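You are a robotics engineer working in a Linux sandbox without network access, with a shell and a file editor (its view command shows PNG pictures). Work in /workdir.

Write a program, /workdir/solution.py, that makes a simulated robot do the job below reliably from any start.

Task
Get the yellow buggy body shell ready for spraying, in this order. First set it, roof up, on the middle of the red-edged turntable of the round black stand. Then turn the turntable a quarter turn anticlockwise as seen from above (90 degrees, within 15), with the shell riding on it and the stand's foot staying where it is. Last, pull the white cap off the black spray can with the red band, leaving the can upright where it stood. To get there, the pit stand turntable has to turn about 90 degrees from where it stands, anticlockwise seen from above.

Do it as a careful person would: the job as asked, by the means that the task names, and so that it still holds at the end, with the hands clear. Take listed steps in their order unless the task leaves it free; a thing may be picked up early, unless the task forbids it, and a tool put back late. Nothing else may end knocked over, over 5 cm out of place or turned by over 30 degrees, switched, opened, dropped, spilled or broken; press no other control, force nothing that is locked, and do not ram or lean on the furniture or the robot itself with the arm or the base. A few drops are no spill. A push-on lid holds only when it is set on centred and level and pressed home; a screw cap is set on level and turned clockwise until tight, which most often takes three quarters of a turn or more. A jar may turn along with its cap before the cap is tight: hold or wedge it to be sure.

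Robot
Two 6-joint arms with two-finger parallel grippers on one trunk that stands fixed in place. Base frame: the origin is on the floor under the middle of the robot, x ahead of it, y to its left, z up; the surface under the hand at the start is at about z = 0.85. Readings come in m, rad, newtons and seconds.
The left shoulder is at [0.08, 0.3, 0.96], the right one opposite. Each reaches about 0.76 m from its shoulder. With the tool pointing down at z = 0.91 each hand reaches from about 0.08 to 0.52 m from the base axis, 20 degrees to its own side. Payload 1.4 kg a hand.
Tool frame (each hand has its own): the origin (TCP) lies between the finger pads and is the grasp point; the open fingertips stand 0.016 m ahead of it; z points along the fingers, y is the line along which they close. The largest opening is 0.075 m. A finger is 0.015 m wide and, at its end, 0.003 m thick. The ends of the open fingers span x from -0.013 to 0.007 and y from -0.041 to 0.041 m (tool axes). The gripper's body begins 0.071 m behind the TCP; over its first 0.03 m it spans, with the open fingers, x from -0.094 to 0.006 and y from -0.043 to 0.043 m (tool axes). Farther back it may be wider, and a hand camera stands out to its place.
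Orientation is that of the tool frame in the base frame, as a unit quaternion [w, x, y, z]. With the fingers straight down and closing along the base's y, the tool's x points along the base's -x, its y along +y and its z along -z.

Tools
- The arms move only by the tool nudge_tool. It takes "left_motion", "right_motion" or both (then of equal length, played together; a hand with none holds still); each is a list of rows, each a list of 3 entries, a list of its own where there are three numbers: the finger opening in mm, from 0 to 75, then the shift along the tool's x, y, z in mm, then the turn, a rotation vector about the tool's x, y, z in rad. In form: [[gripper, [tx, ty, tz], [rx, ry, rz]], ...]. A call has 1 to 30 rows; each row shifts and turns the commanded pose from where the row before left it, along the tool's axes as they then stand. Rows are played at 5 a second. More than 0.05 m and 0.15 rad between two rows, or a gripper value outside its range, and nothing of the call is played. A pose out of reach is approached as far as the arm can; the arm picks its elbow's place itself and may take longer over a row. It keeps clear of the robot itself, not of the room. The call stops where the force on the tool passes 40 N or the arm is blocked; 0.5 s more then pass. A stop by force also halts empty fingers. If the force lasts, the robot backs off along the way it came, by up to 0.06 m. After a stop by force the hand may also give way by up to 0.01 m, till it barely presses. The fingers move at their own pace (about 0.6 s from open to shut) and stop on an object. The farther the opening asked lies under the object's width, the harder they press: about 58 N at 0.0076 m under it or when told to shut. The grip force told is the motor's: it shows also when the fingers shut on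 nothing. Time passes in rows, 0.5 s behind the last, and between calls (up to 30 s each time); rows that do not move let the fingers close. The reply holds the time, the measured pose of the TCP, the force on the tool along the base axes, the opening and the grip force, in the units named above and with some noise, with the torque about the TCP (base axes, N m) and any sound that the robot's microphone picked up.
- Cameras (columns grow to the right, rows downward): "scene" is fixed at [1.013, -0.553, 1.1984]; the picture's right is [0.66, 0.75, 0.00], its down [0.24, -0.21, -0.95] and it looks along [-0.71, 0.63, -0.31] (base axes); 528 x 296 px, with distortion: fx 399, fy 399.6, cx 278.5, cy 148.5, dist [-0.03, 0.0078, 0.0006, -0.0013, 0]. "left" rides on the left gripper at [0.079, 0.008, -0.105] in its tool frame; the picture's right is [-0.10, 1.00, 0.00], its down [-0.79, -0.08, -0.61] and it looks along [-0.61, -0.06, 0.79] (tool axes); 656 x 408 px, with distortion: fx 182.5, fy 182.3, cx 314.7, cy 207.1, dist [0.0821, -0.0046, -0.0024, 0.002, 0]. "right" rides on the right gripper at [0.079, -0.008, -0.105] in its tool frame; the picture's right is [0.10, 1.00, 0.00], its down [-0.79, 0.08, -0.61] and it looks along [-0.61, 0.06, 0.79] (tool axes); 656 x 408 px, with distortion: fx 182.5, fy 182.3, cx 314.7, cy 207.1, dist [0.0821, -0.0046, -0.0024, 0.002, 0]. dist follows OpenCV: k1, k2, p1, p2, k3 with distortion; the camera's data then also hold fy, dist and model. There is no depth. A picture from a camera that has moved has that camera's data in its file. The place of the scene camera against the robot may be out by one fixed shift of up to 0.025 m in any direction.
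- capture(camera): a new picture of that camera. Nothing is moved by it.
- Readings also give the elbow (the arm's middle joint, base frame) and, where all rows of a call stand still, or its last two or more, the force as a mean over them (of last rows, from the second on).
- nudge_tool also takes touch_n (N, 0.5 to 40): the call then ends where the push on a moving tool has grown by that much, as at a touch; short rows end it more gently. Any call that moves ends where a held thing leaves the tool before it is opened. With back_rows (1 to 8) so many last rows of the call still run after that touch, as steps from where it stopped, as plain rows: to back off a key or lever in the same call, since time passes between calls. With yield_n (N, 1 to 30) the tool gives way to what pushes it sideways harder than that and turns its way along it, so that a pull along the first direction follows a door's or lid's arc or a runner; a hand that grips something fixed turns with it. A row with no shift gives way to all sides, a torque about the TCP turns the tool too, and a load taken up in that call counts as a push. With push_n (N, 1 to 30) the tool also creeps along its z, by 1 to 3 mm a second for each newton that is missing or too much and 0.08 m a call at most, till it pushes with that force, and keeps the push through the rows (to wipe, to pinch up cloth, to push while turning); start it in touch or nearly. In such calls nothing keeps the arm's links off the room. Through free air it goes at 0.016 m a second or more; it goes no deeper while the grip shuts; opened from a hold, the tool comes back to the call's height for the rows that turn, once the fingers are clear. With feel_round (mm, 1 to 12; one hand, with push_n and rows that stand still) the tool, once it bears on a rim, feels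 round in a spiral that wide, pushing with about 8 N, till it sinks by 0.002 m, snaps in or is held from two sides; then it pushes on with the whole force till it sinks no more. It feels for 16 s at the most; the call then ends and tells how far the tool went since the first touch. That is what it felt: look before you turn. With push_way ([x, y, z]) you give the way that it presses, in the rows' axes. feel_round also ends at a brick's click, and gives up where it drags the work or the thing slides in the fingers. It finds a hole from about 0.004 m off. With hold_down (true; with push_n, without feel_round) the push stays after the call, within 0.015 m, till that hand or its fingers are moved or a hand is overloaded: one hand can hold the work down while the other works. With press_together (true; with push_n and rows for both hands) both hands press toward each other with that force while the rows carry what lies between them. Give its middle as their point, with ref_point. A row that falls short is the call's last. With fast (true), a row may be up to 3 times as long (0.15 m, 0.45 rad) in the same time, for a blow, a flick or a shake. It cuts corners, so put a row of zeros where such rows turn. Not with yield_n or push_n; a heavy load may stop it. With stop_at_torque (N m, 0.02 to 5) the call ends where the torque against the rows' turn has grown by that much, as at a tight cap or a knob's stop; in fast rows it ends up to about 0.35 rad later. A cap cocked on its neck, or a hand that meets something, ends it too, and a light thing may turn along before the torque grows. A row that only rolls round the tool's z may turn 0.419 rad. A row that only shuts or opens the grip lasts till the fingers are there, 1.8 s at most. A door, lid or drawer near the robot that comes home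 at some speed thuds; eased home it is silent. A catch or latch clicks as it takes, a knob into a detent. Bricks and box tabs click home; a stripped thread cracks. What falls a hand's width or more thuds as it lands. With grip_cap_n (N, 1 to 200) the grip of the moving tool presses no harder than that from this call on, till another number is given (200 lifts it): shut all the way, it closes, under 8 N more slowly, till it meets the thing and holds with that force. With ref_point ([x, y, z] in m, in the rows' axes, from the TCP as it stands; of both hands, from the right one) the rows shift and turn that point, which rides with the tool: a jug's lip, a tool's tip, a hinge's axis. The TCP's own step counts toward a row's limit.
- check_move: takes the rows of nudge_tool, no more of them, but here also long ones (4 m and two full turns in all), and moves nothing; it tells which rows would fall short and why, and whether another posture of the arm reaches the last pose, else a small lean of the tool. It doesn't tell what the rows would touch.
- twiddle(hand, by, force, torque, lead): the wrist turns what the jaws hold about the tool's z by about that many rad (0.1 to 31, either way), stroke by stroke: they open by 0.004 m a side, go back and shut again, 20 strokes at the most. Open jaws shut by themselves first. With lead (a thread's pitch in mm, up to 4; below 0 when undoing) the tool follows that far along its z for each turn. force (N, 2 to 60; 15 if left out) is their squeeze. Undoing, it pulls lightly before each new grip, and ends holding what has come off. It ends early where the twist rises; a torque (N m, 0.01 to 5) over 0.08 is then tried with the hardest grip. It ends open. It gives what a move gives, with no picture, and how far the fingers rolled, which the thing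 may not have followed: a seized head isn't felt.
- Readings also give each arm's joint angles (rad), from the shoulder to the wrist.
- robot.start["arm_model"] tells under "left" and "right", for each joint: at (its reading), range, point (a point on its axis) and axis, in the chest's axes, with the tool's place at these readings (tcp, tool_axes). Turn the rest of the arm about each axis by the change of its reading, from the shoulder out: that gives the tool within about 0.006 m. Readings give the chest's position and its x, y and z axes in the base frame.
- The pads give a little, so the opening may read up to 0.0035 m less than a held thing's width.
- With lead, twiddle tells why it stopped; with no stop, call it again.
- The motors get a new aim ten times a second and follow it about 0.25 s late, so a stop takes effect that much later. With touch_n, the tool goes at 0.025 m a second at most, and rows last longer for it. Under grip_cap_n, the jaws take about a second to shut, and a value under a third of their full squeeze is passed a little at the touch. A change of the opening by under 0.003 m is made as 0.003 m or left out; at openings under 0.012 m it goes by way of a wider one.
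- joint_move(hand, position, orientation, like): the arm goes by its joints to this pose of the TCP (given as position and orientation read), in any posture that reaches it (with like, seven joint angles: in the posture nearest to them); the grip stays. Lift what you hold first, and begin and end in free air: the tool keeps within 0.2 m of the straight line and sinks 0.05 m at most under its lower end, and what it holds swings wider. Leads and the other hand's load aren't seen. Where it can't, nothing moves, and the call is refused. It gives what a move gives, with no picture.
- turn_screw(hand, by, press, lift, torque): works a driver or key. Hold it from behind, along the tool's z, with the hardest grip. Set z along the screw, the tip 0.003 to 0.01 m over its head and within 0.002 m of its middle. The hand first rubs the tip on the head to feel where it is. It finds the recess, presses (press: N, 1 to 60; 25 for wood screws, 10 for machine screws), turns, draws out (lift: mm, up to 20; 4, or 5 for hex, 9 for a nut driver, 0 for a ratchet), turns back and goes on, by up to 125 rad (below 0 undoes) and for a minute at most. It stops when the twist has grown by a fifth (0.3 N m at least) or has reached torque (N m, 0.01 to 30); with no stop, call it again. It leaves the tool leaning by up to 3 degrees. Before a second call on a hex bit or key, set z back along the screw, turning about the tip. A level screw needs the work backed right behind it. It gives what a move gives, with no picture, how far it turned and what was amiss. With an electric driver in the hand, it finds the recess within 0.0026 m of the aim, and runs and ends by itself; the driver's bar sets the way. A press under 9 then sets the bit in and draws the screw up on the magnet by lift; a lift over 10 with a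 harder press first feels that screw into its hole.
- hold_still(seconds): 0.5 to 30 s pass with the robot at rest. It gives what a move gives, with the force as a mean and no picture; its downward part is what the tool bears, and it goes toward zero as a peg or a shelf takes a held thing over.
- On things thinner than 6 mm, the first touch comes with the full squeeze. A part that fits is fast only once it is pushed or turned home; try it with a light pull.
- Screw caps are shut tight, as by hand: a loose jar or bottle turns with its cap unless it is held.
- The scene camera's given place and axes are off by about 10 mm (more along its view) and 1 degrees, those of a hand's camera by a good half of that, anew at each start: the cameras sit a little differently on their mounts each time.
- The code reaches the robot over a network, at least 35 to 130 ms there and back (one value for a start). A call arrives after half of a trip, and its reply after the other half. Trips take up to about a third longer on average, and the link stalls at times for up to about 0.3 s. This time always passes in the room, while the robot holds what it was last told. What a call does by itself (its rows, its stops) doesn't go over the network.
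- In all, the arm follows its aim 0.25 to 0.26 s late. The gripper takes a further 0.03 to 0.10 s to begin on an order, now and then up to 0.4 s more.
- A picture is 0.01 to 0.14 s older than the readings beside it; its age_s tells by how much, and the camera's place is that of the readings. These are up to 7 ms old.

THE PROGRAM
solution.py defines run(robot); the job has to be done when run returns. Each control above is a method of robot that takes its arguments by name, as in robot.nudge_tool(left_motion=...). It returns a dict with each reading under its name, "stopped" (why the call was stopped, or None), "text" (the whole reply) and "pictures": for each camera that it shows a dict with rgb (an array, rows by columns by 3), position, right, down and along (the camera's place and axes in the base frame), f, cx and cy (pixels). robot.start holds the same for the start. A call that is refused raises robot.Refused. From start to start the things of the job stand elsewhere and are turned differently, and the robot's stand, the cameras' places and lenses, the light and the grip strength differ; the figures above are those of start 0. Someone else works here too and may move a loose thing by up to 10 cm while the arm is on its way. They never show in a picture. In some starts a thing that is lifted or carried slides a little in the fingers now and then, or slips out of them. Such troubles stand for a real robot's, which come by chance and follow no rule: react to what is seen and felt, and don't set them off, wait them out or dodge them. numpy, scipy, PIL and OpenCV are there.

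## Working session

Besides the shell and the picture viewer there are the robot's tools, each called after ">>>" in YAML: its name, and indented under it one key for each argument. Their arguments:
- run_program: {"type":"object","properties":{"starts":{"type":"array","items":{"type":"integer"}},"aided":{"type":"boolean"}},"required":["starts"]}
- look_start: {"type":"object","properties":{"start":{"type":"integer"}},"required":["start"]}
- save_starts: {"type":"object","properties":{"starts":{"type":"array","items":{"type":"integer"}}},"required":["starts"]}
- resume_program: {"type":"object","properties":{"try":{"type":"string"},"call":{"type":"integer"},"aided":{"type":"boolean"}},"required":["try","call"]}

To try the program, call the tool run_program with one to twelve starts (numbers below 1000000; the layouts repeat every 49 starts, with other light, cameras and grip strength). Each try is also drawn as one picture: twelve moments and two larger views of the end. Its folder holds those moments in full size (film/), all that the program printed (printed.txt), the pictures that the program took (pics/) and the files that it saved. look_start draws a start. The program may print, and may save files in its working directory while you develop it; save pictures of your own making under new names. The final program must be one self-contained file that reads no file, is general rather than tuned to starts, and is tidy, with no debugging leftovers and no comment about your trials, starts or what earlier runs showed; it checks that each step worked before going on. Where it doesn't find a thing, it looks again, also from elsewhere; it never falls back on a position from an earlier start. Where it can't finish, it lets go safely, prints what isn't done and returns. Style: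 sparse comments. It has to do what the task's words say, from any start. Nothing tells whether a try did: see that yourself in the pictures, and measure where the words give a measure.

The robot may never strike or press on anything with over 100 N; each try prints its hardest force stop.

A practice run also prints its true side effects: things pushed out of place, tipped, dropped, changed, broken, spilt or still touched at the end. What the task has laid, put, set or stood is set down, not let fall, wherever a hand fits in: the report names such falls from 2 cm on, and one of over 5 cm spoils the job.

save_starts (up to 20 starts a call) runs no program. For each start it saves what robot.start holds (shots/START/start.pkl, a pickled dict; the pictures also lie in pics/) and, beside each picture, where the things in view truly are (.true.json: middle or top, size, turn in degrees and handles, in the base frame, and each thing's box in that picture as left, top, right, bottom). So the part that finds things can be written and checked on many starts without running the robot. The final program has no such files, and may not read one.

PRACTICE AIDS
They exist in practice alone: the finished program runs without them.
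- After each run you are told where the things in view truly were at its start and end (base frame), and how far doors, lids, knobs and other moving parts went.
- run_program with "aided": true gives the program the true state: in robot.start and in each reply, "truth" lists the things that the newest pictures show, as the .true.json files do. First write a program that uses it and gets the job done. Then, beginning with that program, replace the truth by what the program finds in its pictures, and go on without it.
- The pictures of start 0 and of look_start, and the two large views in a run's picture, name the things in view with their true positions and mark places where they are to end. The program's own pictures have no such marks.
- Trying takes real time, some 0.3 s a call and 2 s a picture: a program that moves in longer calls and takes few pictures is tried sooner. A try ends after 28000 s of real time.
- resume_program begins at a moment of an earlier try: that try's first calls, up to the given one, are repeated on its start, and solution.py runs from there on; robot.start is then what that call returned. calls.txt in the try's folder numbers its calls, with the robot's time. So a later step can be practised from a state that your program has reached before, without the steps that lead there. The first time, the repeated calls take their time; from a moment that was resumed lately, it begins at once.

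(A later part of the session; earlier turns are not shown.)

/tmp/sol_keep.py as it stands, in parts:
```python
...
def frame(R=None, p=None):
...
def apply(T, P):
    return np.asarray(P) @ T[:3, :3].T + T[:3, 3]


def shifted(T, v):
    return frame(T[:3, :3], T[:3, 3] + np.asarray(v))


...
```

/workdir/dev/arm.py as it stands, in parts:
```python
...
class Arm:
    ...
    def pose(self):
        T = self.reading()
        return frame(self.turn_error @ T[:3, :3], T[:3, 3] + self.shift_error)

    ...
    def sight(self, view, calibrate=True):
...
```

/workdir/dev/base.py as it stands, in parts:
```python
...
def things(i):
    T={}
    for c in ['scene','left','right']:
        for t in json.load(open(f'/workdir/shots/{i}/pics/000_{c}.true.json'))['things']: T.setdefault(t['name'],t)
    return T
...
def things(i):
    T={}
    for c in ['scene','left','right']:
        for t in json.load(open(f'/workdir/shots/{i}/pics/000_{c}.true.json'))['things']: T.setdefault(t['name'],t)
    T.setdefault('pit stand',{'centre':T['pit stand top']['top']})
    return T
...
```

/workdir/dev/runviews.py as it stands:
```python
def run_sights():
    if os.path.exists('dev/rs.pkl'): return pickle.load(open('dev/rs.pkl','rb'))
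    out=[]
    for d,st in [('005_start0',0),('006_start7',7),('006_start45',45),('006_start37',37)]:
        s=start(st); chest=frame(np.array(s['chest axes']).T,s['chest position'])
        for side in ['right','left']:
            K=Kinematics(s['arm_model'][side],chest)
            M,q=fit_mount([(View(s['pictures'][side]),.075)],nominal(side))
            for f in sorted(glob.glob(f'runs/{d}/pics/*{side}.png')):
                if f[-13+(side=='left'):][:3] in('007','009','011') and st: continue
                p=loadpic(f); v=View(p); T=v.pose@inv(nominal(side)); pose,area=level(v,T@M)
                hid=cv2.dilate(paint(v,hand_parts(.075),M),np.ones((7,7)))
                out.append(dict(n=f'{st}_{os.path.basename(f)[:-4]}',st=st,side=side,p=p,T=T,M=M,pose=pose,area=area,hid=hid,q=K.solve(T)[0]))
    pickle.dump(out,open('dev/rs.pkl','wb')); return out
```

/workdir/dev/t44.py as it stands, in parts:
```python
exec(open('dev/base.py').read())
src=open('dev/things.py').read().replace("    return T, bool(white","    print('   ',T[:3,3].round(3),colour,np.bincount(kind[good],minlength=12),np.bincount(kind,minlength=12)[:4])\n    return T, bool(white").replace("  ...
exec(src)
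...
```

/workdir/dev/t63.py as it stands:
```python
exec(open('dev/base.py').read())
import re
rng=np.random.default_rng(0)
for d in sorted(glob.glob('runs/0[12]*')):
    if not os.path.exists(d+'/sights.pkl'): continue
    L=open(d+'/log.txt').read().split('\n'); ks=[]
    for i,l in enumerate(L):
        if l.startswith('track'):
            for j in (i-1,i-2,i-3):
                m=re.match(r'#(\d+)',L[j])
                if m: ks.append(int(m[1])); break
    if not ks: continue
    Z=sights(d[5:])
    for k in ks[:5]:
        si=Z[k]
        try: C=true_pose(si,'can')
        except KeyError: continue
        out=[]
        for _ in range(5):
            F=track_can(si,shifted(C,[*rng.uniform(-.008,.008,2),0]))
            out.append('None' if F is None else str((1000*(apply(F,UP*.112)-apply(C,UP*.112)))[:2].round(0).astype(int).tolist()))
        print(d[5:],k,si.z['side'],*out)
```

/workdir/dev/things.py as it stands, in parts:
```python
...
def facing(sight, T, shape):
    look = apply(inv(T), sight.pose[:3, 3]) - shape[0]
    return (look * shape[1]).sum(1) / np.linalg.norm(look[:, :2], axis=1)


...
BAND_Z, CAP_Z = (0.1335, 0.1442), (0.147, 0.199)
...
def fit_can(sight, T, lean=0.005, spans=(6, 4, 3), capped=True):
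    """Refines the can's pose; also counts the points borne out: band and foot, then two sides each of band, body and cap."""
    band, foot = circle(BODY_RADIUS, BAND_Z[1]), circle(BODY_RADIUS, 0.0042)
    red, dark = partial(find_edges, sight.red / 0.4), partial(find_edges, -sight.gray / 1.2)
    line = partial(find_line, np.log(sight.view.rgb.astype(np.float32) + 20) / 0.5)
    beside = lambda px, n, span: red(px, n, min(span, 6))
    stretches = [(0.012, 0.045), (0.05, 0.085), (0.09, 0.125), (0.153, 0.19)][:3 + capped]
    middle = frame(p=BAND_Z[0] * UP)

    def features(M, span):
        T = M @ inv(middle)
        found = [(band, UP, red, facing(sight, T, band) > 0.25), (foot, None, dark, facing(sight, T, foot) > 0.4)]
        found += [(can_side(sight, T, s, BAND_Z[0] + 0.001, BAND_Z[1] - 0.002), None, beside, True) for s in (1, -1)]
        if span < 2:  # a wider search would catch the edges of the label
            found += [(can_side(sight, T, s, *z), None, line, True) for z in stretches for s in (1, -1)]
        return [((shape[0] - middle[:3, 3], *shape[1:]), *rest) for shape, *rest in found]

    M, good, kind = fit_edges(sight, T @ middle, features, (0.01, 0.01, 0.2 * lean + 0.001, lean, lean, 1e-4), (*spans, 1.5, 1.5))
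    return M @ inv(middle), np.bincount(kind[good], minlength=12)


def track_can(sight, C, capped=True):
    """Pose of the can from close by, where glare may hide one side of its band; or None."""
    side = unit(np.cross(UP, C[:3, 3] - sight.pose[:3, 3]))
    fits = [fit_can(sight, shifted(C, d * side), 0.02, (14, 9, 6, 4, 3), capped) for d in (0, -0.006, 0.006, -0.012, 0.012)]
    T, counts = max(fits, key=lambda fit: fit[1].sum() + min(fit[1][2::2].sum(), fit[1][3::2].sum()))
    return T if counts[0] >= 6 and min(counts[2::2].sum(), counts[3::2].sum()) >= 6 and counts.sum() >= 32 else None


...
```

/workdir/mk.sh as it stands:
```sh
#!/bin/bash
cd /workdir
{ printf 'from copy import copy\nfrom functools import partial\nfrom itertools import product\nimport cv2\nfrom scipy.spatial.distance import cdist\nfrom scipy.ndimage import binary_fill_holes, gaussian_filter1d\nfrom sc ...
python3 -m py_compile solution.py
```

View /workdir/v/a.png

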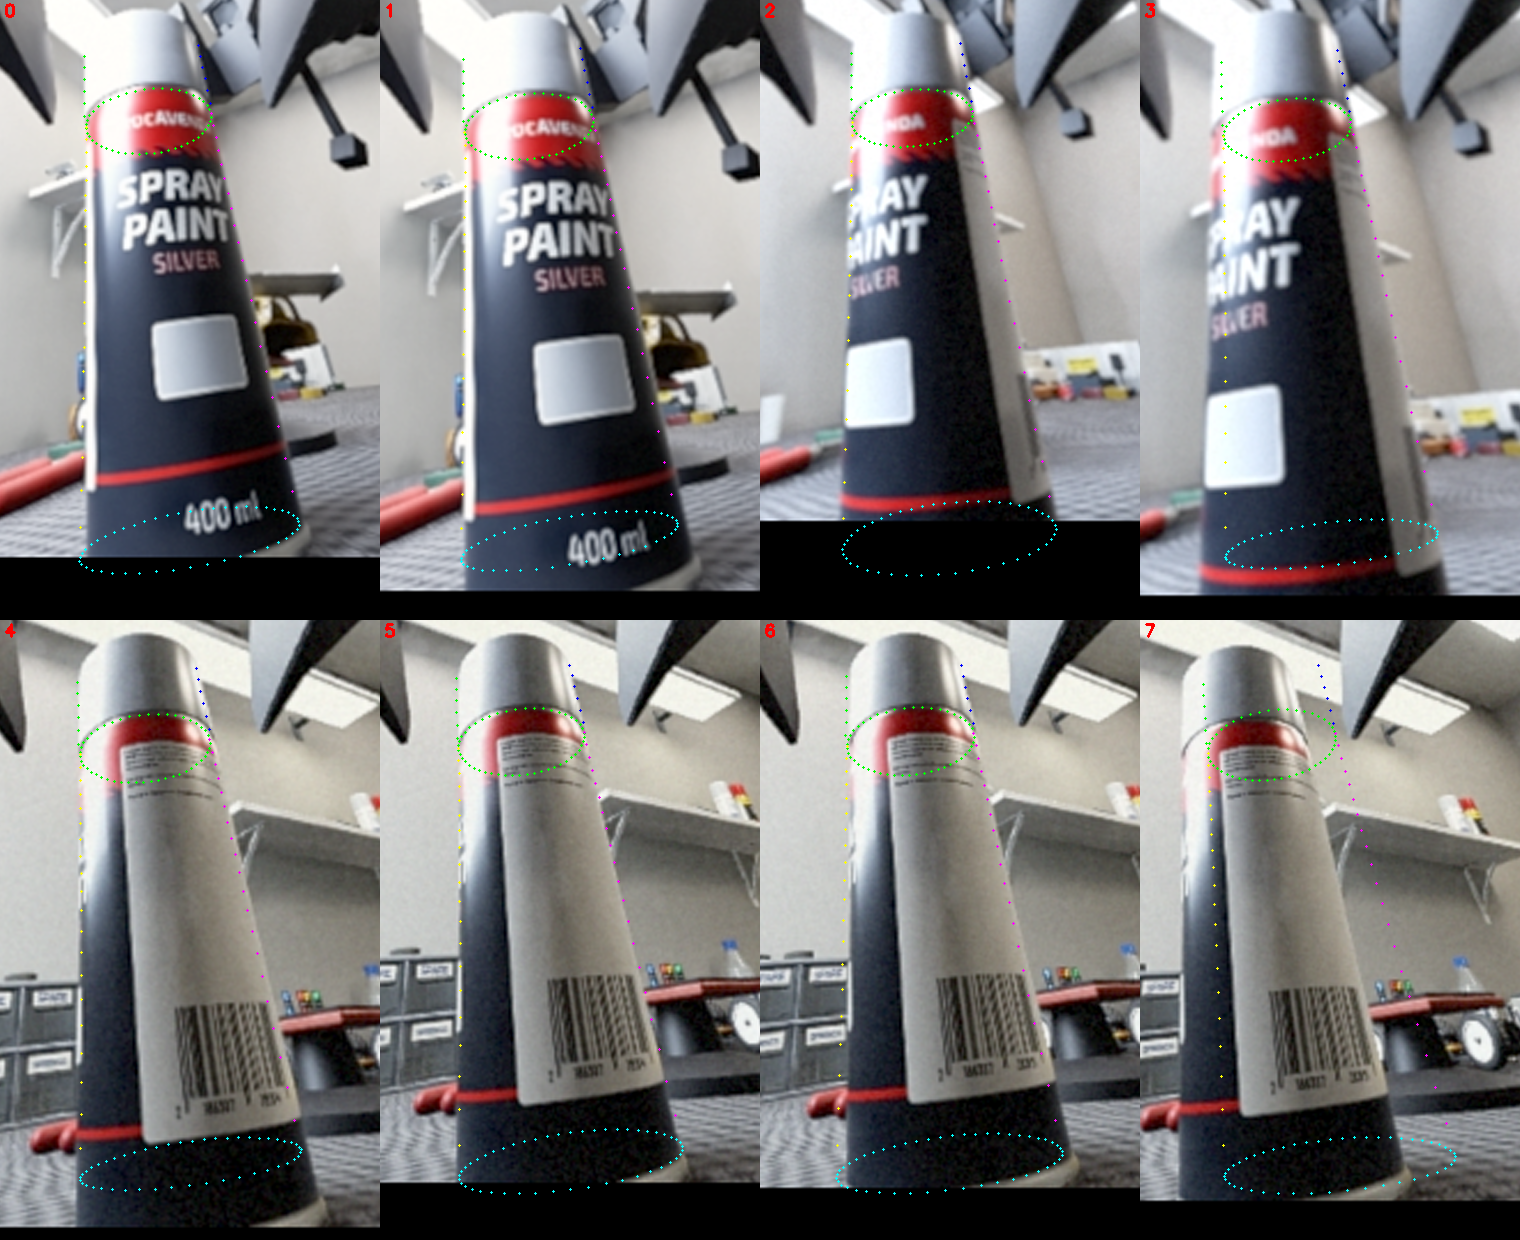

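```bash
cd /workdir && python3 - <<'EOF'
p='dev/things.py'; s=open(p).read()
s=s.replace("(foot, None, dark, facing(sight, T, foot) > 0.4)]\n        found += [(can_side","(foot, None, dark, (facing(sight, T, foot) > 0.4) & (eye[2] > 0.06))]\n        found += [(can_side")
s=s.replace("    middle = frame(p=BAND_Z[0] * UP)\n","    middle, eye = frame(p=BAND_Z[0] * UP), apply(inv(T), sight.pose[:3, 3])\n    fine = max(1.5, 0.5 / np.linalg.norm(eye[:2]) - 0.5)\n")
s=s.replace("if span < 2:  #","if span <= fine:  #").replace("(*spans, 1.5, 1.5))","(*spans, fine, 1.5))")
s=s.replace("fit_can(sight, shifted(C, d * side), 0.02, (14, 9, 6, 4, 3), capped)","fit_can(sight, shifted(C, d * side), 0.02, (14, 9, 6, 4, 3, 3), capped)")
open(p,'w').write(s)
EOF
python3 dev/t63.py; sed -n 1,30p dev/t40.py
```

```text
016_start4 17 right [-1, 2] [-1, 2] [-1, 2] [-1, 2] [-1, 2]
016_start4 18 right [-2, 2] [-2, 2] [-2, 2] [-2, 2] [-2, 2]
016_start4 19 left [-4, 5] [-4, 5] [-4, 5] [-4, 5] [-4, 5]
016_start4 22 right [0, 2] [0, 2] [0, 2] [0, 2] [0, 2]
016_start4 23 right [-3, 2] [-3, 2] [-3, 3] [-3, 2] [-3, 3]
020_start23 17 right [7, 6] [7, 6] [7, 6] [7, 7] [7, 6]
020_start23 18 right [7, 6] [7, 6] [7, 6] [7, 6] [7, 6]
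020_start23 19 left [11, 14] [11, 14] [11, 14] [11, 14] [11, 14]
020_start23 20 left [10, 14] [10, 14] [10, 14] [10, 14] [10, 14]
020_start4 15 right [-1, 2] [-1, 2] [-1, 2] [-1, 2] [-1, 2]
020_start4 16 left [-1, 8] [-1, 8] [-1, 8] [-1, 8] [-1, 8]
020_start6 23 right [-3, 2] [-3, 2] [-3, 2] [-3, 2] [-3, 2]
020_start6 24 right [-3, 2] [-3, 2] [-3, 2] [-3, 2] [-3, 2]
020_start6 25 left [6, 1] [6, 1] [6, 1] [6, 1] [6, 1]
020_start6 26 left [6, 2] [6, 1] [1, 12] [1, 12] [1, 12]
022_start17 6 left [10, 7] [10, 7] [10, 7] [10, 6] [10, 6]
022_start17 7 left [11, 8] [11, 8] [11, 8] [11, 8] [11, 8]
022_start17 20 right [1, 5] [1, 4] [1, 5] [1, 5] [1, 5]
022_start17 21 left [15, 6] [14, 7] [15, 6] [14, 7] [15, 7]
022_start17 22 left [15, 5] [15, 5] [15, 5] [15, 5] [15, 5]
022_start18 13 left [4, 2] [4, 2] [4, 2] [5, 2] [1, 4]
022_start18 25 left [4, 2] [1, 3] [4, 1] [2, 3] [4, 1]
022_start18 37 left [5, 1] [4, 2] [4, 2] [4, 2] [4, 2]
022_start18 49 left [3, 2] [3, 2] [-1, 4] [3, 2] [2, 3]
exec(open('dev/base.py').read()); exec(open('dev/runviews.py').read())
part=int(sys.argv[1])
if part==0:
    Z=sights('016')
    for k in range(17):
        si=Z[k]; T=true_pose(si,'shell'); t0=time.time()
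        F=find_shell(si,TABLE if T[2,3]<.88 else TABLE+PAD_Z); vis=si.shows(si.project(apply(T,OUTLINES['shell']))).mean()
        print(k,si.z['side'],round(vis,2),round(np.linalg.norm((si.pose-T)[:3,3]),2),None if F is None else ((1000*(F-T)[:2,3]).round(1),np.degrees(wrap(yaw(F)-yaw(T))).round(1)),round(time.time()-t0,1))
for d in run_sights()[part::2]:
    t=things(d['st'])['buggy body shell']; si=Sight(View(d['p']),d['pose'],d['hid']); T=lying([*t['centre'][:2],np.radians(t['yaw']-90)],TABLE)
    F=find_shell(si,TABLE); vis=si.shows(si.project(apply(T,OUTLINES['shell']))).mean()
    bad=(F is None and vis>.85) or (F is not None and (across(F,T)>.015 or abs(wrap(yaw(F)-yaw(T)))>.1))
    if bad: print(d['n'],round(d['area'],2),round(vis,2),round(np.linalg.norm((si.pose-T)[:3,3]),2),None if F is None else ((1000*(F-T)[:2,3]).round(1),np.degrees(wrap(yaw(F)-yaw(T))).round(1)))
```

```bash
cd /workdir && ./mk.sh job && cat > dev/lg.sh <<'EOF'
#!/bin/bash
# short view of logs
for d in /workdir/runs/$1*; do echo "== $(basename $d)"; grep -E "${2:-TROUBLE|watch|^plan|OFFSET|REST|SHIFT|dragged|^pull|Trace|Error}" $d/log.txt | cut -c1-${3:-170}; done
EOF
chmod +x dev/lg.sh
```

```text
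(no output)
```

>>> run_program:
  starts: [7,8,18,11,12,9]
  aided: true

```text
start 7: the program ran to its end; ended at 172 s after 104 calls; force stops 0; side effects: none; picture: runs/023_start7/film.png
truly, at the start (base frame, m): buggy body shell middle [0.521, -0.271, 0.872], turned -114.0 degrees; pit stand top top [0.57, -0.05, 0.902], turned -90.0 degrees; pit stand turntable middle [0.57, -0.05, 0.897], turned to -0.0 degrees (shut 0.0, open 360.0); red spray paint can middle [0.605, 0.251, 0.939], turned -31.0 degrees; lid middle [0.605, 0.251, 1.023], turned -31.0 degrees; kitchen scale tare button middle [0.704, 0.185, 0.869], slid to -0.0 (shut 0.0, open 0.002); pit stand middle [0.57, -0.05, 0.871], turned -90.0 degrees; kitchen scale middle [0.79, 0.24, 0.859], turned -90.0 degrees; pliers middle [0.688, 0.008, 0.858], turned -84.0 degrees; ribbed front wheel middle [0.74, -0.5, 0.877], turned 0.0 degrees; front suspension arm middle [0.738, -0.463, 0.875], turned to -0.1 degrees (shut -2.0, open 11.0); tie rod middle [0.755, -0.468, 0.877], slid to -0.0 (shut -0.007, open 0.007); ribbed front wheel middle [0.738, -0.352, 0.877], turned -3.0 degrees; steering bellcrank middle [0.765, -0.434, 0.872], turned to -0.0 degrees (shut -25.0, open 25.0); steering bellcrank middle [0.764, -0.414, 0.872], turned to -0.0 degrees (shut -25.0, open 25.0)
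truly, at the end (base frame, m): buggy body shell middle [0.56, -0.05, 0.924], turned -37.0 degrees; pit stand top top [0.57, -0.05, 0.902], turned -90.0 degrees; pit stand turntable middle [0.57, -0.05, 0.897], turned to -0.2 degrees (shut 0.0, open 360.0); red spray paint can middle [0.605, 0.251, 0.939], turned -31.0 degrees; lid middle [0.605, 0.251, 1.023], turned -31.0 degrees
truly, parts that move: pit stand turntable turns from 0 (shut) to 360 (open) degrees: -0 at the start, -0.3 to 0.9 on the way, -0.2 at the end; kitchen scale tare button slides from 0 (shut) to 2 (open) mm: -0 at the start, -0 to -0 on the way, -0 at the end; front suspension arm turns from -2 (shut) to 11 (open) degrees: -0.1 at the start, -0.1 to -0.1 on the way, -0.1 at the end; tie rod slides from -7 (shut) to 7 (open) mm: -0 at the start, -0 to -0 on the way, -0 at the end; steering bellcrank turns from -25 (shut) to 25 (open) degrees: -0 at the start, -0 to -0 on the way, -0 at the end; steering bellcrank turns from -25 (shut) to 25 (open) degrees: -0 at the start, -0 to -0 on the way, -0 at the end; servo tester switch slides from 0 (shut) to 8 (open) mm: 0 at the start, 0 to 0 on the way, 0 at the end; servo tester knob turns from -70 (shut) to 70 (open) degrees: -0 at the start, -0 to -0 on the way, -0 at the end
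TROUBLE the hands find no way to turn the turntable
TROUBLE the hands find no way to turn the turntable
TROUBLE the hands find no way to turn the turntable
TROUBLE the hands find no way to turn the turntable
Not finished (the hands find no way to turn the turntable): the turntable is not turned; the cap is not off the can; the can is not seen upright at its place; the shell is not seen in place at the end

start 8: the program ran to its end; ended at 299 s after 186 calls; force stops 0; side effects: none; picture: runs/023_start8/film.png
truly, at the start (base frame, m): buggy body shell middle [0.631, -0.327, 0.872], turned -7.0 degrees; pit stand top top [0.62, -0.05, 0.902], turned -90.0 degrees; pit stand turntable middle [0.62, -0.05, 0.897], turned to -0.0 degrees (shut 0.0, open 360.0); red spray paint can middle [0.603, 0.161, 0.939], turned 123.0 degrees; lid middle [0.603, 0.161, 1.023], turned 123.0 degrees; pit stand middle [0.62, -0.05, 0.871], turned -90.0 degrees; kitchen scale tare button middle [0.754, 0.185, 0.869], slid to -0.0 (shut 0.0, open 0.002); ribbed front wheel middle [0.788, -0.352, 0.877], turned -3.0 degrees; front suspension arm middle [0.786, -0.386, 0.875], turned to -0.1 degrees (shut -2.0, open 11.0); front suspension arm middle [0.788, -0.463, 0.875], turned to -0.1 degrees (shut -2.0, open 11.0); pliers middle [0.738, 0.008, 0.858], turned -84.0 degrees; ribbed front wheel middle [0.79, -0.5, 0.877], turned 0.0 degrees; kitchen scale middle [0.84, 0.24, 0.859], turned -90.0 degrees
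truly, at the end (base frame, m): buggy body shell middle [0.628, -0.047, 0.924], turned 43.0 degrees; pit stand top top [0.62, -0.05, 0.902], turned -3.0 degrees; pit stand turntable middle [0.62, -0.05, 0.897], turned to 86.9 degrees (shut 0.0, open 360.0); red spray paint can middle [0.591, 0.154, 0.939], turned 107.0 degrees; lid middle [0.515, 0.107, 0.876], turned 93.0 degrees
truly, parts that move: pit stand turntable turns from 0 (shut) to 360 (open) degrees: -0 at the start, -1.2 to 86.9 on the way, 86.9 at the end; kitchen scale tare button slides from 0 (shut) to 2 (open) mm: -0 at the start, -0 to -0 on the way, -0 at the end; front suspension arm turns from -2 (shut) to 11 (open) degrees: -0.1 at the start, -0.1 to -0.1 on the way, -0.1 at the end; front suspension arm turns from -2 (shut) to 11 (open) degrees: -0.1 at the start, -0.1 to -0.1 on the way, -0.1 at the end; servo tester knob turns from -70 (shut) to 70 (open) degrees: -0 at the start, -0 to -0 on the way, -0 at the end; front suspension arm turns from -2 (shut) to 11 (open) degrees: -0.1 at the start, -0.1 to -0.1 on the way, -0.1 at the end; servo tester switch slides from 0 (shut) to 8 (open) mm: 0 at the start, 0 to 0 on the way, 0 at the end; battery strap turns from 0 (shut) to 115 (open) degrees: -0 at the start, -0 to -0 on the way, -0 at the end

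start 18: the program ran to its end; ended at 2214 s after 702 calls; force stops 0; side effects: paint was pushed out of place; picture: runs/023_start18/film.png
truly, at the start (base frame, m): buggy body shell middle [0.63, -0.175, 0.872], turned 50.0 degrees; pit stand top top [0.62, 0.1, 0.902], turned -90.0 degrees; pit stand turntable middle [0.62, 0.1, 0.897], turned to -0.0 degrees (shut 0.0, open 360.0); red spray paint can middle [0.501, 0.294, 0.939], turned 144.0 degrees; lid middle [0.501, 0.294, 1.023], turned 144.0 degrees; pit stand middle [0.62, 0.1, 0.871], turned -90.0 degrees; front suspension arm middle [0.788, -0.313, 0.875], turned to -0.1 degrees (shut -2.0, open 11.0); front suspension arm middle [0.786, -0.236, 0.875], turned to -0.1 degrees (shut -2.0, open 11.0); steering knuckle middle [0.79, -0.34, 0.877], turned to -0.0 degrees (shut -25.0, open 25.0); ribbed front wheel middle [0.79, -0.35, 0.877], turned 0.0 degrees; ribbed front wheel middle [0.788, -0.202, 0.877], turned -3.0 degrees; tie rod middle [0.805, -0.318, 0.877], slid to -0.0 (shut -0.007, open 0.007); steering bellcrank middle [0.815, -0.284, 0.872], turned to -0.0 degrees (shut -25.0, open 25.0); steering bellcrank middle [0.814, -0.264, 0.872], turned to -0.0 degrees (shut -25.0, open 25.0); drag link middle [0.828, -0.292, 0.879], slid to -0.0 (shut -0.006, open 0.006); servo horn middle [0.839, -0.285, 0.873], turned to -0.0 degrees (shut -30.0, open 30.0)
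truly, at the end (base frame, m): buggy body shell middle [0.63, -0.175, 0.872], turned 50.0 degrees; pit stand top top [0.62, 0.1, 0.902], turned -90.0 degrees; pit stand turntable middle [0.62, 0.1, 0.897], turned to -0.0 degrees (shut 0.0, open 360.0); red spray paint can middle [0.487, 0.444, 0.939], turned 126.0 degrees; lid middle [0.487, 0.444, 1.023], turned 126.0 degrees
truly, parts that move: pit stand turntable turns from 0 (shut) to 360 (open) degrees: -0 at the start, -0 to -0 on the way, -0 at the end; front suspension arm turns from -2 (shut) to 11 (open) degrees: -0.1 at the start, -0.1 to -0.1 on the way, -0.1 at the end; front suspension arm turns from -2 (shut) to 11 (open) degrees: -0.1 at the start, -0.1 to -0.1 on the way, -0.1 at the end; steering knuckle turns from -25 (shut) to 25 (open) degrees: -0 at the start, -0 to -0 on the way, -0 at the end; tie rod slides from -7 (shut) to 7 (open) mm: -0 at the start, -0 to -0 on the way, -0 at the end; steering bellcrank turns from -25 (shut) to 25 (open) degrees: -0 at the start, -0 to -0 on the way, -0 at the end; steering bellcrank turns from -25 (shut) to 25 (open) degrees: -0 at the start, -0 to -0 on the way, -0 at the end; drag link slides from -6 (shut) to 6 (open) mm: -0 at the start, -0 to -0 on the way, -0 at the end
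TROUBLE the shell could not be set on the middle of the turntable
TROUBLE the shell could not be set on the middle of the turntable
TROUBLE a move was stopped: stopped in row 12 (left hand): the arm was blocked; the commanded pose is now the measured one
TROUBLE a move was stopped: stopped in row 3 (left hand): the arm was blocked; the commanded pose is now the measured one
Not finished (a move was stopped: stopped in row 3 (left hand): the arm was blocked; the commanded pose is now the measured one): the shell is not set on the turntable; the turntable is not turned; the cap is not off the can; the can is not seen upright at its place; the shell is not seen in place at the end

start 11: the program ran to its end; ended at 83 s after 48 calls; force stops 0; side effects: none; picture: runs/023_start11/film.png
truly, at the start (base frame, m): buggy body shell middle [0.537, -0.189, 0.872], turned -92.0 degrees; pit stand top top [0.57, 0.0, 0.902], turned -90.0 degrees; pit stand turntable middle [0.57, 0.0, 0.897], turned to -0.0 degrees (shut 0.0, open 360.0); red spray paint can middle [0.602, 0.213, 0.939], turned 132.0 degrees; lid middle [0.602, 0.213, 1.023], turned 132.0 degrees; kitchen scale tare button middle [0.704, 0.235, 0.869], slid to -0.0 (shut 0.0, open 0.002); ribbed front wheel middle [0.738, -0.302, 0.877], turned -3.0 degrees; front suspension arm middle [0.736, -0.336, 0.875], turned to -0.1 degrees (shut -2.0, open 11.0); pit stand middle [0.57, 0.0, 0.871], turned -90.0 degrees; tie rod middle [0.752, -0.331, 0.877], slid to -0.0 (shut -0.007, open 0.007); steering rack middle [0.752, -0.374, 0.87], slid to -0.0 (shut -0.007, open 0.007); pliers middle [0.688, 0.058, 0.858], turned -84.0 degrees; steering bellcrank middle [0.764, -0.364,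 0.872], turned to -0.0 degrees (shut -25.0, open 25.0); ribbed front wheel middle [0.74, -0.45, 0.877], turned 0.0 degrees; kitchen scale middle [0.79, 0.29, 0.859], turned -90.0 degrees; servo lead middle [0.813, -0.334, 0.872]
truly, at the end (base frame, m): buggy body shell middle [0.559, -0.001, 0.924], turned -39.0 degrees; pit stand top top [0.57, 0.0, 0.902], turned -90.0 degrees; pit stand turntable middle [0.57, 0.0, 0.897], turned to 0.0 degrees (shut 0.0, open 360.0); red spray paint can middle [0.602, 0.213, 0.939], turned 132.0 degrees; lid middle [0.602, 0.213, 1.023], turned 132.0 degrees
truly, parts that move: pit stand turntable turns from 0 (shut) to 360 (open) degrees: -0 at the start, -0 to -0 on the way, 0 at the end; kitchen scale tare button slides from 0 (shut) to 2 (open) mm: -0 at the start, -0 to -0 on the way, -0 at the end; front suspension arm turns from -2 (shut) to 11 (open) degrees: -0.1 at the start, -0.1 to -0.1 on the way, -0.1 at the end; tie rod slides from -7 (shut) to 7 (open) mm: -0 at the start, -0 to -0 on the way, -0 at the end; steering rack slides from -7 (shut) to 7 (open) mm: -0 at the start, -0 to -0 on the way, -0 at the end; steering bellcrank turns from -25 (shut) to 25 (open) degrees: -0 at the start, -0 to -0 on the way, -0 at the end; servo tester switch slides from 0 (shut) to 8 (open) mm: 0 at the start, 0 to 0 on the way, 0 at the end; servo tester knob turns from -70 (shut) to 70 (open) degrees: -0 at the start, -0 to -0 on the way, -0 at the end
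TROUBLE the hands find no way to turn the turntable
TROUBLE the hands find no way to turn the turntable
TROUBLE the hands find no way to turn the turntable
TROUBLE the hands find no way to turn the turntable
Not finished (the hands find no way to turn the turntable): the turntable is not turned; the cap is not off the can; the can is not seen upright at its place; the shell is not seen in place at the end

start 12: the program ran to its end; ended at 297 s after 192 calls; force stops 0; side effects: none; picture: runs/023_start12/film.png
truly, at the start (base frame, m): buggy body shell middle [0.495, -0.169, 0.872], turned -100.0 degrees; pit stand top top [0.57, 0.0, 0.902], turned -90.0 degrees; pit stand turntable middle [0.57, 0.0, 0.897], turned to -0.0 degrees (shut 0.0, open 360.0); red spray paint can middle [0.615, 0.275, 0.939], turned -63.0 degrees; lid middle [0.615, 0.275, 1.023], turned -63.0 degrees; kitchen scale tare button middle [0.704, 0.235, 0.869], slid to -0.0 (shut 0.0, open 0.002); front suspension arm middle [0.736, -0.336, 0.875], turned to -0.1 degrees (shut -2.0, open 11.0); ribbed front wheel middle [0.738, -0.302, 0.877], turned -3.0 degrees; pit stand middle [0.57, 0.0, 0.871], turned -90.0 degrees; front suspension arm middle [0.738, -0.413, 0.875], turned to -0.1 degrees (shut -2.0, open 11.0); pliers middle [0.688, 0.058, 0.858], turned -84.0 degrees; steering bellcrank middle [0.764, -0.364, 0.872], turned to -0.0 degrees (shut -25.0, open 25.0); ribbed front wheel middle [0.74, -0.45, 0.877], turned 0.0 degrees; tie rod middle [0.755, -0.418, 0.877], slid to -0.0 (shut -0.007, open 0.007); steering bellcrank middle [0.765, -0.384, 0.872], turned to -0.0 degrees (shut -25.0, open 25.0); kitchen scale middle [0.79, 0.29, 0.859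], turned -90.0 degrees
truly, at the end (base frame, m): buggy body shell middle [0.575, -0.006, 0.924], turned 49.0 degrees; pit stand top top [0.57, 0.0, 0.902], turned -1.0 degrees; pit stand turntable middle [0.57, 0.0, 0.897], turned to 88.8 degrees (shut 0.0, open 360.0); red spray paint can middle [0.608, 0.268, 0.939], turned -64.0 degrees; lid middle [0.453, 0.154, 0.876], turned -76.0 degrees
truly, parts that move: pit stand turntable turns from 0 (shut) to 360 (open) degrees: -0 at the start, -0 to 88.8 on the way, 88.8 at the end; kitchen scale tare button slides from 0 (shut) to 2 (open) mm: -0 at the start, -0 to -0 on the way, -0 at the end; front suspension arm turns from -2 (shut) to 11 (open) degrees: -0.1 at the start, -0.1 to -0.1 on the way, -0.1 at the end; front suspension arm turns from -2 (shut) to 11 (open) degrees: -0.1 at the start, -0.1 to -0.1 on the way, -0.1 at the end; steering bellcrank turns from -25 (shut) to 25 (open) degrees: -0 at the start, -0 to -0 on the way, -0 at the end; tie rod slides from -7 (shut) to 7 (open) mm: -0 at the start, -0 to -0 on the way, -0 at the end; steering bellcrank turns from -25 (shut) to 25 (open) degrees: -0 at the start, -0 to -0 on the way, -0 at the end; servo horn turns from -30 (shut) to 30 (open) degrees: -0 at the start, -0 to -0 on the way, -0 at the end
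TROUBLE a move was stopped: stopped in row 4 (right hand): the held thing left the tool; the commanded pose is now the measured one

start 9: the program ran to its end; ended at 428 s after 217 calls; force stops 0; side effects: paint tipped; paint on the floor; paint/cap on the floor; paint was pushed out of place; picture: runs/023_start9/film.png
truly, at the start (base frame, m): buggy body shell middle [0.542, -0.242, 0.872], turned -170.0 degrees; pit stand top top [0.52, -0.05, 0.902], turned -90.0 degrees; pit stand turntable middle [0.52, -0.05, 0.897], turned to -0.0 degrees (shut 0.0, open 360.0); red spray paint can middle [0.437, 0.255, 0.939], turned -28.0 degrees; lid middle [0.437, 0.255, 1.023], turned -28.0 degrees; kitchen scale tare button middle [0.654, 0.185, 0.869], slid to -0.0 (shut 0.0, open 0.002); kitchen scale middle [0.74, 0.24, 0.859], turned -90.0 degrees; pit stand middle [0.52, -0.05, 0.871], turned -90.0 degrees; ribbed front wheel middle [0.688, -0.352, 0.877], turned -3.0 degrees; front suspension arm middle [0.686, -0.386, 0.875], turned to -0.1 degrees (shut -2.0, open 11.0); pliers middle [0.638, 0.008, 0.858], turned -84.0 degrees; front suspension arm middle [0.688, -0.463, 0.875], turned to -0.1 degrees (shut -2.0, open 11.0); steering knuckle middle [0.69, -0.49, 0.877], turned to -0.0 degrees (shut -25.0, open 25.0); tie rod middle [0.705, -0.468, 0.877], slid to -0.0 (shut -0.007, open 0.007); servo tester switch middle [0.722, -0.161, 0.868], slid to 0.0 (shut 0.0, open 0.008); ribbed front wheel middle [0.69, -0.5, 0.877], turned 0.0 degrees
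truly, at the end (base frame, m): buggy body shell middle [0.542, -0.242, 0.872], turned -170.0 degrees; pit stand top top [0.52, -0.05, 0.902], turned -90.0 degrees; pit stand turntable middle [0.52, -0.05, 0.897], turned to -0.0 degrees (shut 0.0, open 360.0); red spray paint can middle [-1.184, -0.342, 0.033], turned 41.0 degrees; ribbed front wheel middle [0.688, -0.352, 0.877], turned -3.0 degrees; front suspension arm middle [0.686, -0.386, 0.875], turned to -0.1 degrees (shut -2.0, open 11.0); pit stand middle [0.52, -0.05, 0.871], turned -90.0 degrees; kitchen scale tare button middle [0.654, 0.185, 0.869], slid to -0.0 (shut 0.0, open 0.002)
truly, parts that move: pit stand turntable turns from 0 (shut) to 360 (open) degrees: -0 at the start, -0 to -0 on the way, -0 at the end; kitchen scale tare button slides from 0 (shut) to 2 (open) mm: -0 at the start, -0 to -0 on the way, -0 at the end; front suspension arm turns from -2 (shut) to 11 (open) degrees: -0.1 at the start, -0.1 to -0.1 on the way, -0.1 at the end; front suspension arm turns from -2 (shut) to 11 (open) degrees: -0.1 at the start, -0.1 to -0.1 on the way, -0.1 at the end; steering knuckle turns from -25 (shut) to 25 (open) degrees: -0 at the start, -0 to -0 on the way, -0 at the end; tie rod slides from -7 (shut) to 7 (open) mm: -0 at the start, -0 to -0 on the way, -0 at the end; servo tester switch slides from 0 (shut) to 8 (open) mm: 0 at the start, 0 to 0 on the way, 0 at the end; servo tester knob turns from -70 (shut) to 70 (open) degrees: -0 at the start, -0 to -0 on the way, -0 at the end
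TROUBLE the can was not found
TROUBLE the can was not found
TROUBLE the can was not found
TROUBLE the can was not found
Not finished (the can was not found): the shell is not set on the turntable; the turntable is not turned; the cap is not off the can; the can is not seen upright at its place; the shell is not seen in place at the end
```

```bash
cd /workdir; dev/lg.sh 023 "TROUBLE|watch|^plan|OFFSET|REST|SHIFT|dragged|^pull|Trace|Error" 150 | cut -c1-150 | awk '/== 023_start18/{n=1} {if(n&&n++<8 || !n) print} /== 023_start7/{n=0; print}' | head -70; head -30 runs/023_start9/log.txt | cut -c1-150
```

```text
== 023_start11
plan [  53. -129.] None
  watch op 0.0446 share 0.87 [[15, 30], [18, 19]] stand [0.3 0.6] miss [-0.6  5.1  2.4] [ 0.2  0.1 -0.3] | true [ 0.5 -0.4  3.6] tilt 1 yaw -1.2
  watch op 0.0446 share 0.8 [[16, 29], [16, 18]] stand [0.1 0.5] miss [-0.3  0.4  2.2] [ 0.2  0.3 -0.8] | true [ 0.7 -5.1  2.8] tilt 1 yaw -0.5
OFFSET [-4.7  7.2]
TRUE OFFSET [-7.7  7.9] rel 51 tilt 0
REST 90.2
TROUBLE the hands find no way to turn the turntable
REST 90.2
TROUBLE the hands find no way to turn the turntable
REST 90.2
TROUBLE the hands find no way to turn the turntable
REST 90.2
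TROUBLE the hands find no way to turn the turntable
== 023_start12
plan [  53. -129.] None
TROUBLE a move was stopped: stopped in row 4 (right hand): the held thing left the tool; the commanded pose is now the measured one
plan [  53. -129.] None
  watch op 0.0392 share 0.83 [[13, 25], [15, 18]] stand [-0.3 -0.2] miss [-3.2  3.2 -2.3] [ 0.2  0.8 -1. ] | true [-2.2 -1.2 -1.9] tilt 0 yaw -0.5
OFFSET [-5.1  3. ]
TRUE OFFSET [-6.7  3.6] rel 51 tilt 0
REST 90.1
OFFSET [-7.1 -0.1]
TRUE OFFSET [-7.7  1.2] rel 50 tilt 0
REST 2.2
SHIFT [-0.075 -0.075]
pull 5 0 False right t 240.4 p [0.5385 0.2009 1.0294] lead [ 2.2  3.7 62.4] F [-8.1 -6.1 -6.8] op 0.0649 
pull 5 0.08 True right t 241.7 p [0.5427 0.2064 1.0715] lead [-2.  -1.8 20.3] F [ 0.4  1.3 -1.6] op 0.0649 
OFFSET [-7.3 -0.3]
TRUE OFFSET [-7.7  1.2] rel 50 tilt 0
== 023_start18
SHIFT [0.    0.015]
SHIFT [0.    0.015]
SHIFT [0.    0.015]
SHIFT [0.    0.015]
SHIFT [0.    0.015]
SHIFT [0.    0.015]
== 023_start7
plan [  49. -127.] None
  watch op 0.0425 share 0.79 [[16, 33], [19, 19]] stand [0.2 0.1] miss [-0.7  6.4 -1. ] [-0.3  0.6  1.3] | true [-0.4  0.4  0.5] tilt 0 yaw -0.7
  watch op 0.0425 share 0.78 [[19, 36], [17, 19]] stand [ 0.1 -0. ] miss [-1.   2.5 -1.4] [-0.   0.9  2. ] | true [ 0.9 -6.5  0.9] tilt 1 yaw 0.1
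OFFSET [-7.3  9. ]
TRUE OFFSET [-7.2  9.6] rel 53 tilt 0
plan [  49. -127.] None
  watch op 0.0408 share 0.78 [[20, 36], [17, 19]] stand [-1.4  0.3] miss [-0.2  7.8 -0.9] [-0.5  0.4  2.2] | true [ 2.4 -0.1  0.7] tilt 0 yaw 0.5
  watch op 0.0408 share 0.78 [[16, 28], [17, 18]] stand [-1.1  0.5] miss [ 1.8  3.  -1.7] [-0.6  0.6  2.3] | true [ 3.6 -5.3  0.5] tilt 1 yaw -0.2
OFFSET [-8.2  9.3]
TRUE OFFSET [-8.6  9.8] rel 53 tilt 0
plan [  49. -127.] None
  watch op 0.0418 share 0.77 [[18, 36], [16, 19]] stand [-1.4  1.3] miss [ 0.1  7.4 -1.6] [-0.6  0.4  1.5] | true [ 2.2 -0.   0.3] tilt 0 yaw -0.4
  watch op 0.0418 share 0.8 [[17, 28], [18, 19]] stand [-1.1  1.5] miss [ 2.6  2.3 -2.4] [-0.5  0.4  1.8] | true [ 3.9 -6.  -0.3] tilt 1 yaw -0.4
OFFSET [-5.3  7.3]
TRUE OFFSET [-6.  8.] rel 53 tilt 0
REST 89.6
TROUBLE the hands find no way to turn the turntable
REST 89.6
TROUBLE the hands find no way to turn the turntable
REST 89.6
TROUBLE the hands find no way to turn the turntable
REST 89.6
TROUBLE the hands find no way to turn the turntable
== 023_start8
plan None drag
dragged right t 44.4 p [ 0.6359 -0.3122  0.9085] lead [0. 0. 0.] F [ 5.9 -1.3  0.9] op 0.0075 stopped in row 12 (right hand): the held thing left the 
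plan None drag
dragged right t 75.7 p [ 0.6232 -0.3281  0.9081] lead [0. 0. 0.] F [ 1.6 -0.3  1.6] op 0.0109 stopped in row 15 (right hand): the held thing left the 
plan [  60. -129.] None
  watch op 0.044 share 0.8 [[11, 27], [18, 19]] stand [0.3 0.1] miss [2.8 7.  1.1] [-0.2  0.2 -0.4] | true [2.9 0.4 2.2] tilt 1 yaw -1.5
  watch op 0.044 share 0.81 [[16, 29], [15, 19]] stand [ 0.2 -0.2] miss [-0.  -0.3  1.2] [-0.1  0.2 -0.6] | true [ 0.4 -7.   2.2] tilt 1 yaw -0.7
OFFSET [-3.6  5.4]
===== the bench is not surveyed 0.0
#0 look left lev True err [-2.7  3.4  3.4] [ 0.   0.  -9.4]
  spot can MISS
#1 look right lev True err [-5.6  4.9  6.2] [  0.    0.  -12.3]
  spot can MISS
  spot stand [ 0.5116 -0.0451  0.8501] 176.8 | err [-8.4  4.9] 176.8 tilt 0
  spot shell [ 0.5366 -0.2357  0.85  ] 99.5 | err [-5.4  6.3] -0.5 tilt 0
#2 look left lev True err [-2.5  3.4  3.4] [  0.   0. -10.]
  spot can MISS
#3 look right lev True err [-5.6  4.2  6.2] [  0.    0.  -13.9]
  spot can MISS
#4 look left lev True err [-2.6  4.   3.9] [ 0.   0.  -5.6]
  spot can MISS
#5 look right lev True err [-4.3  4.   6.5] [  0.    0.  -12.3]
  spot can MISS
#6 look left lev True err [-0.8  3.4  4.5] [  0.    0.  -14.9]
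  spot can MISS
#7 look right lev True err [-6.7  2.1  5.8] [  0.    0.  -14.5]
  spot can MISS
#8 look left lev True err [-4.8  2.5  3. ] [ 0.   0.  -9.4]
  spot can MISS
#9 look right lev True err [-2.4  4.6  6.5] [  0.    0.  -12.7]
  spot can MISS
#10 look left lev True err [0.6 3.8 4.2] [  0.    0.  -15.3]
  spot can [ 0.4335 -0.0274  0.8501] -0.0 | err [1617.5  314.6] -0.0 tilt 90
===== the shell is not set on the turntable 67.6
#11 look right lev True err [-8.1  3.   5.9] [  0.   0. -14.]
  spot stand [ 0.5108 -0.0358  0.85  ] -3.2 | err [-9.2 14.2] -3.2 tilt 0
  spot can MISS
#12 look right lev True err [-8.4  1.7  5.2] [  0.   0. -16.]
```

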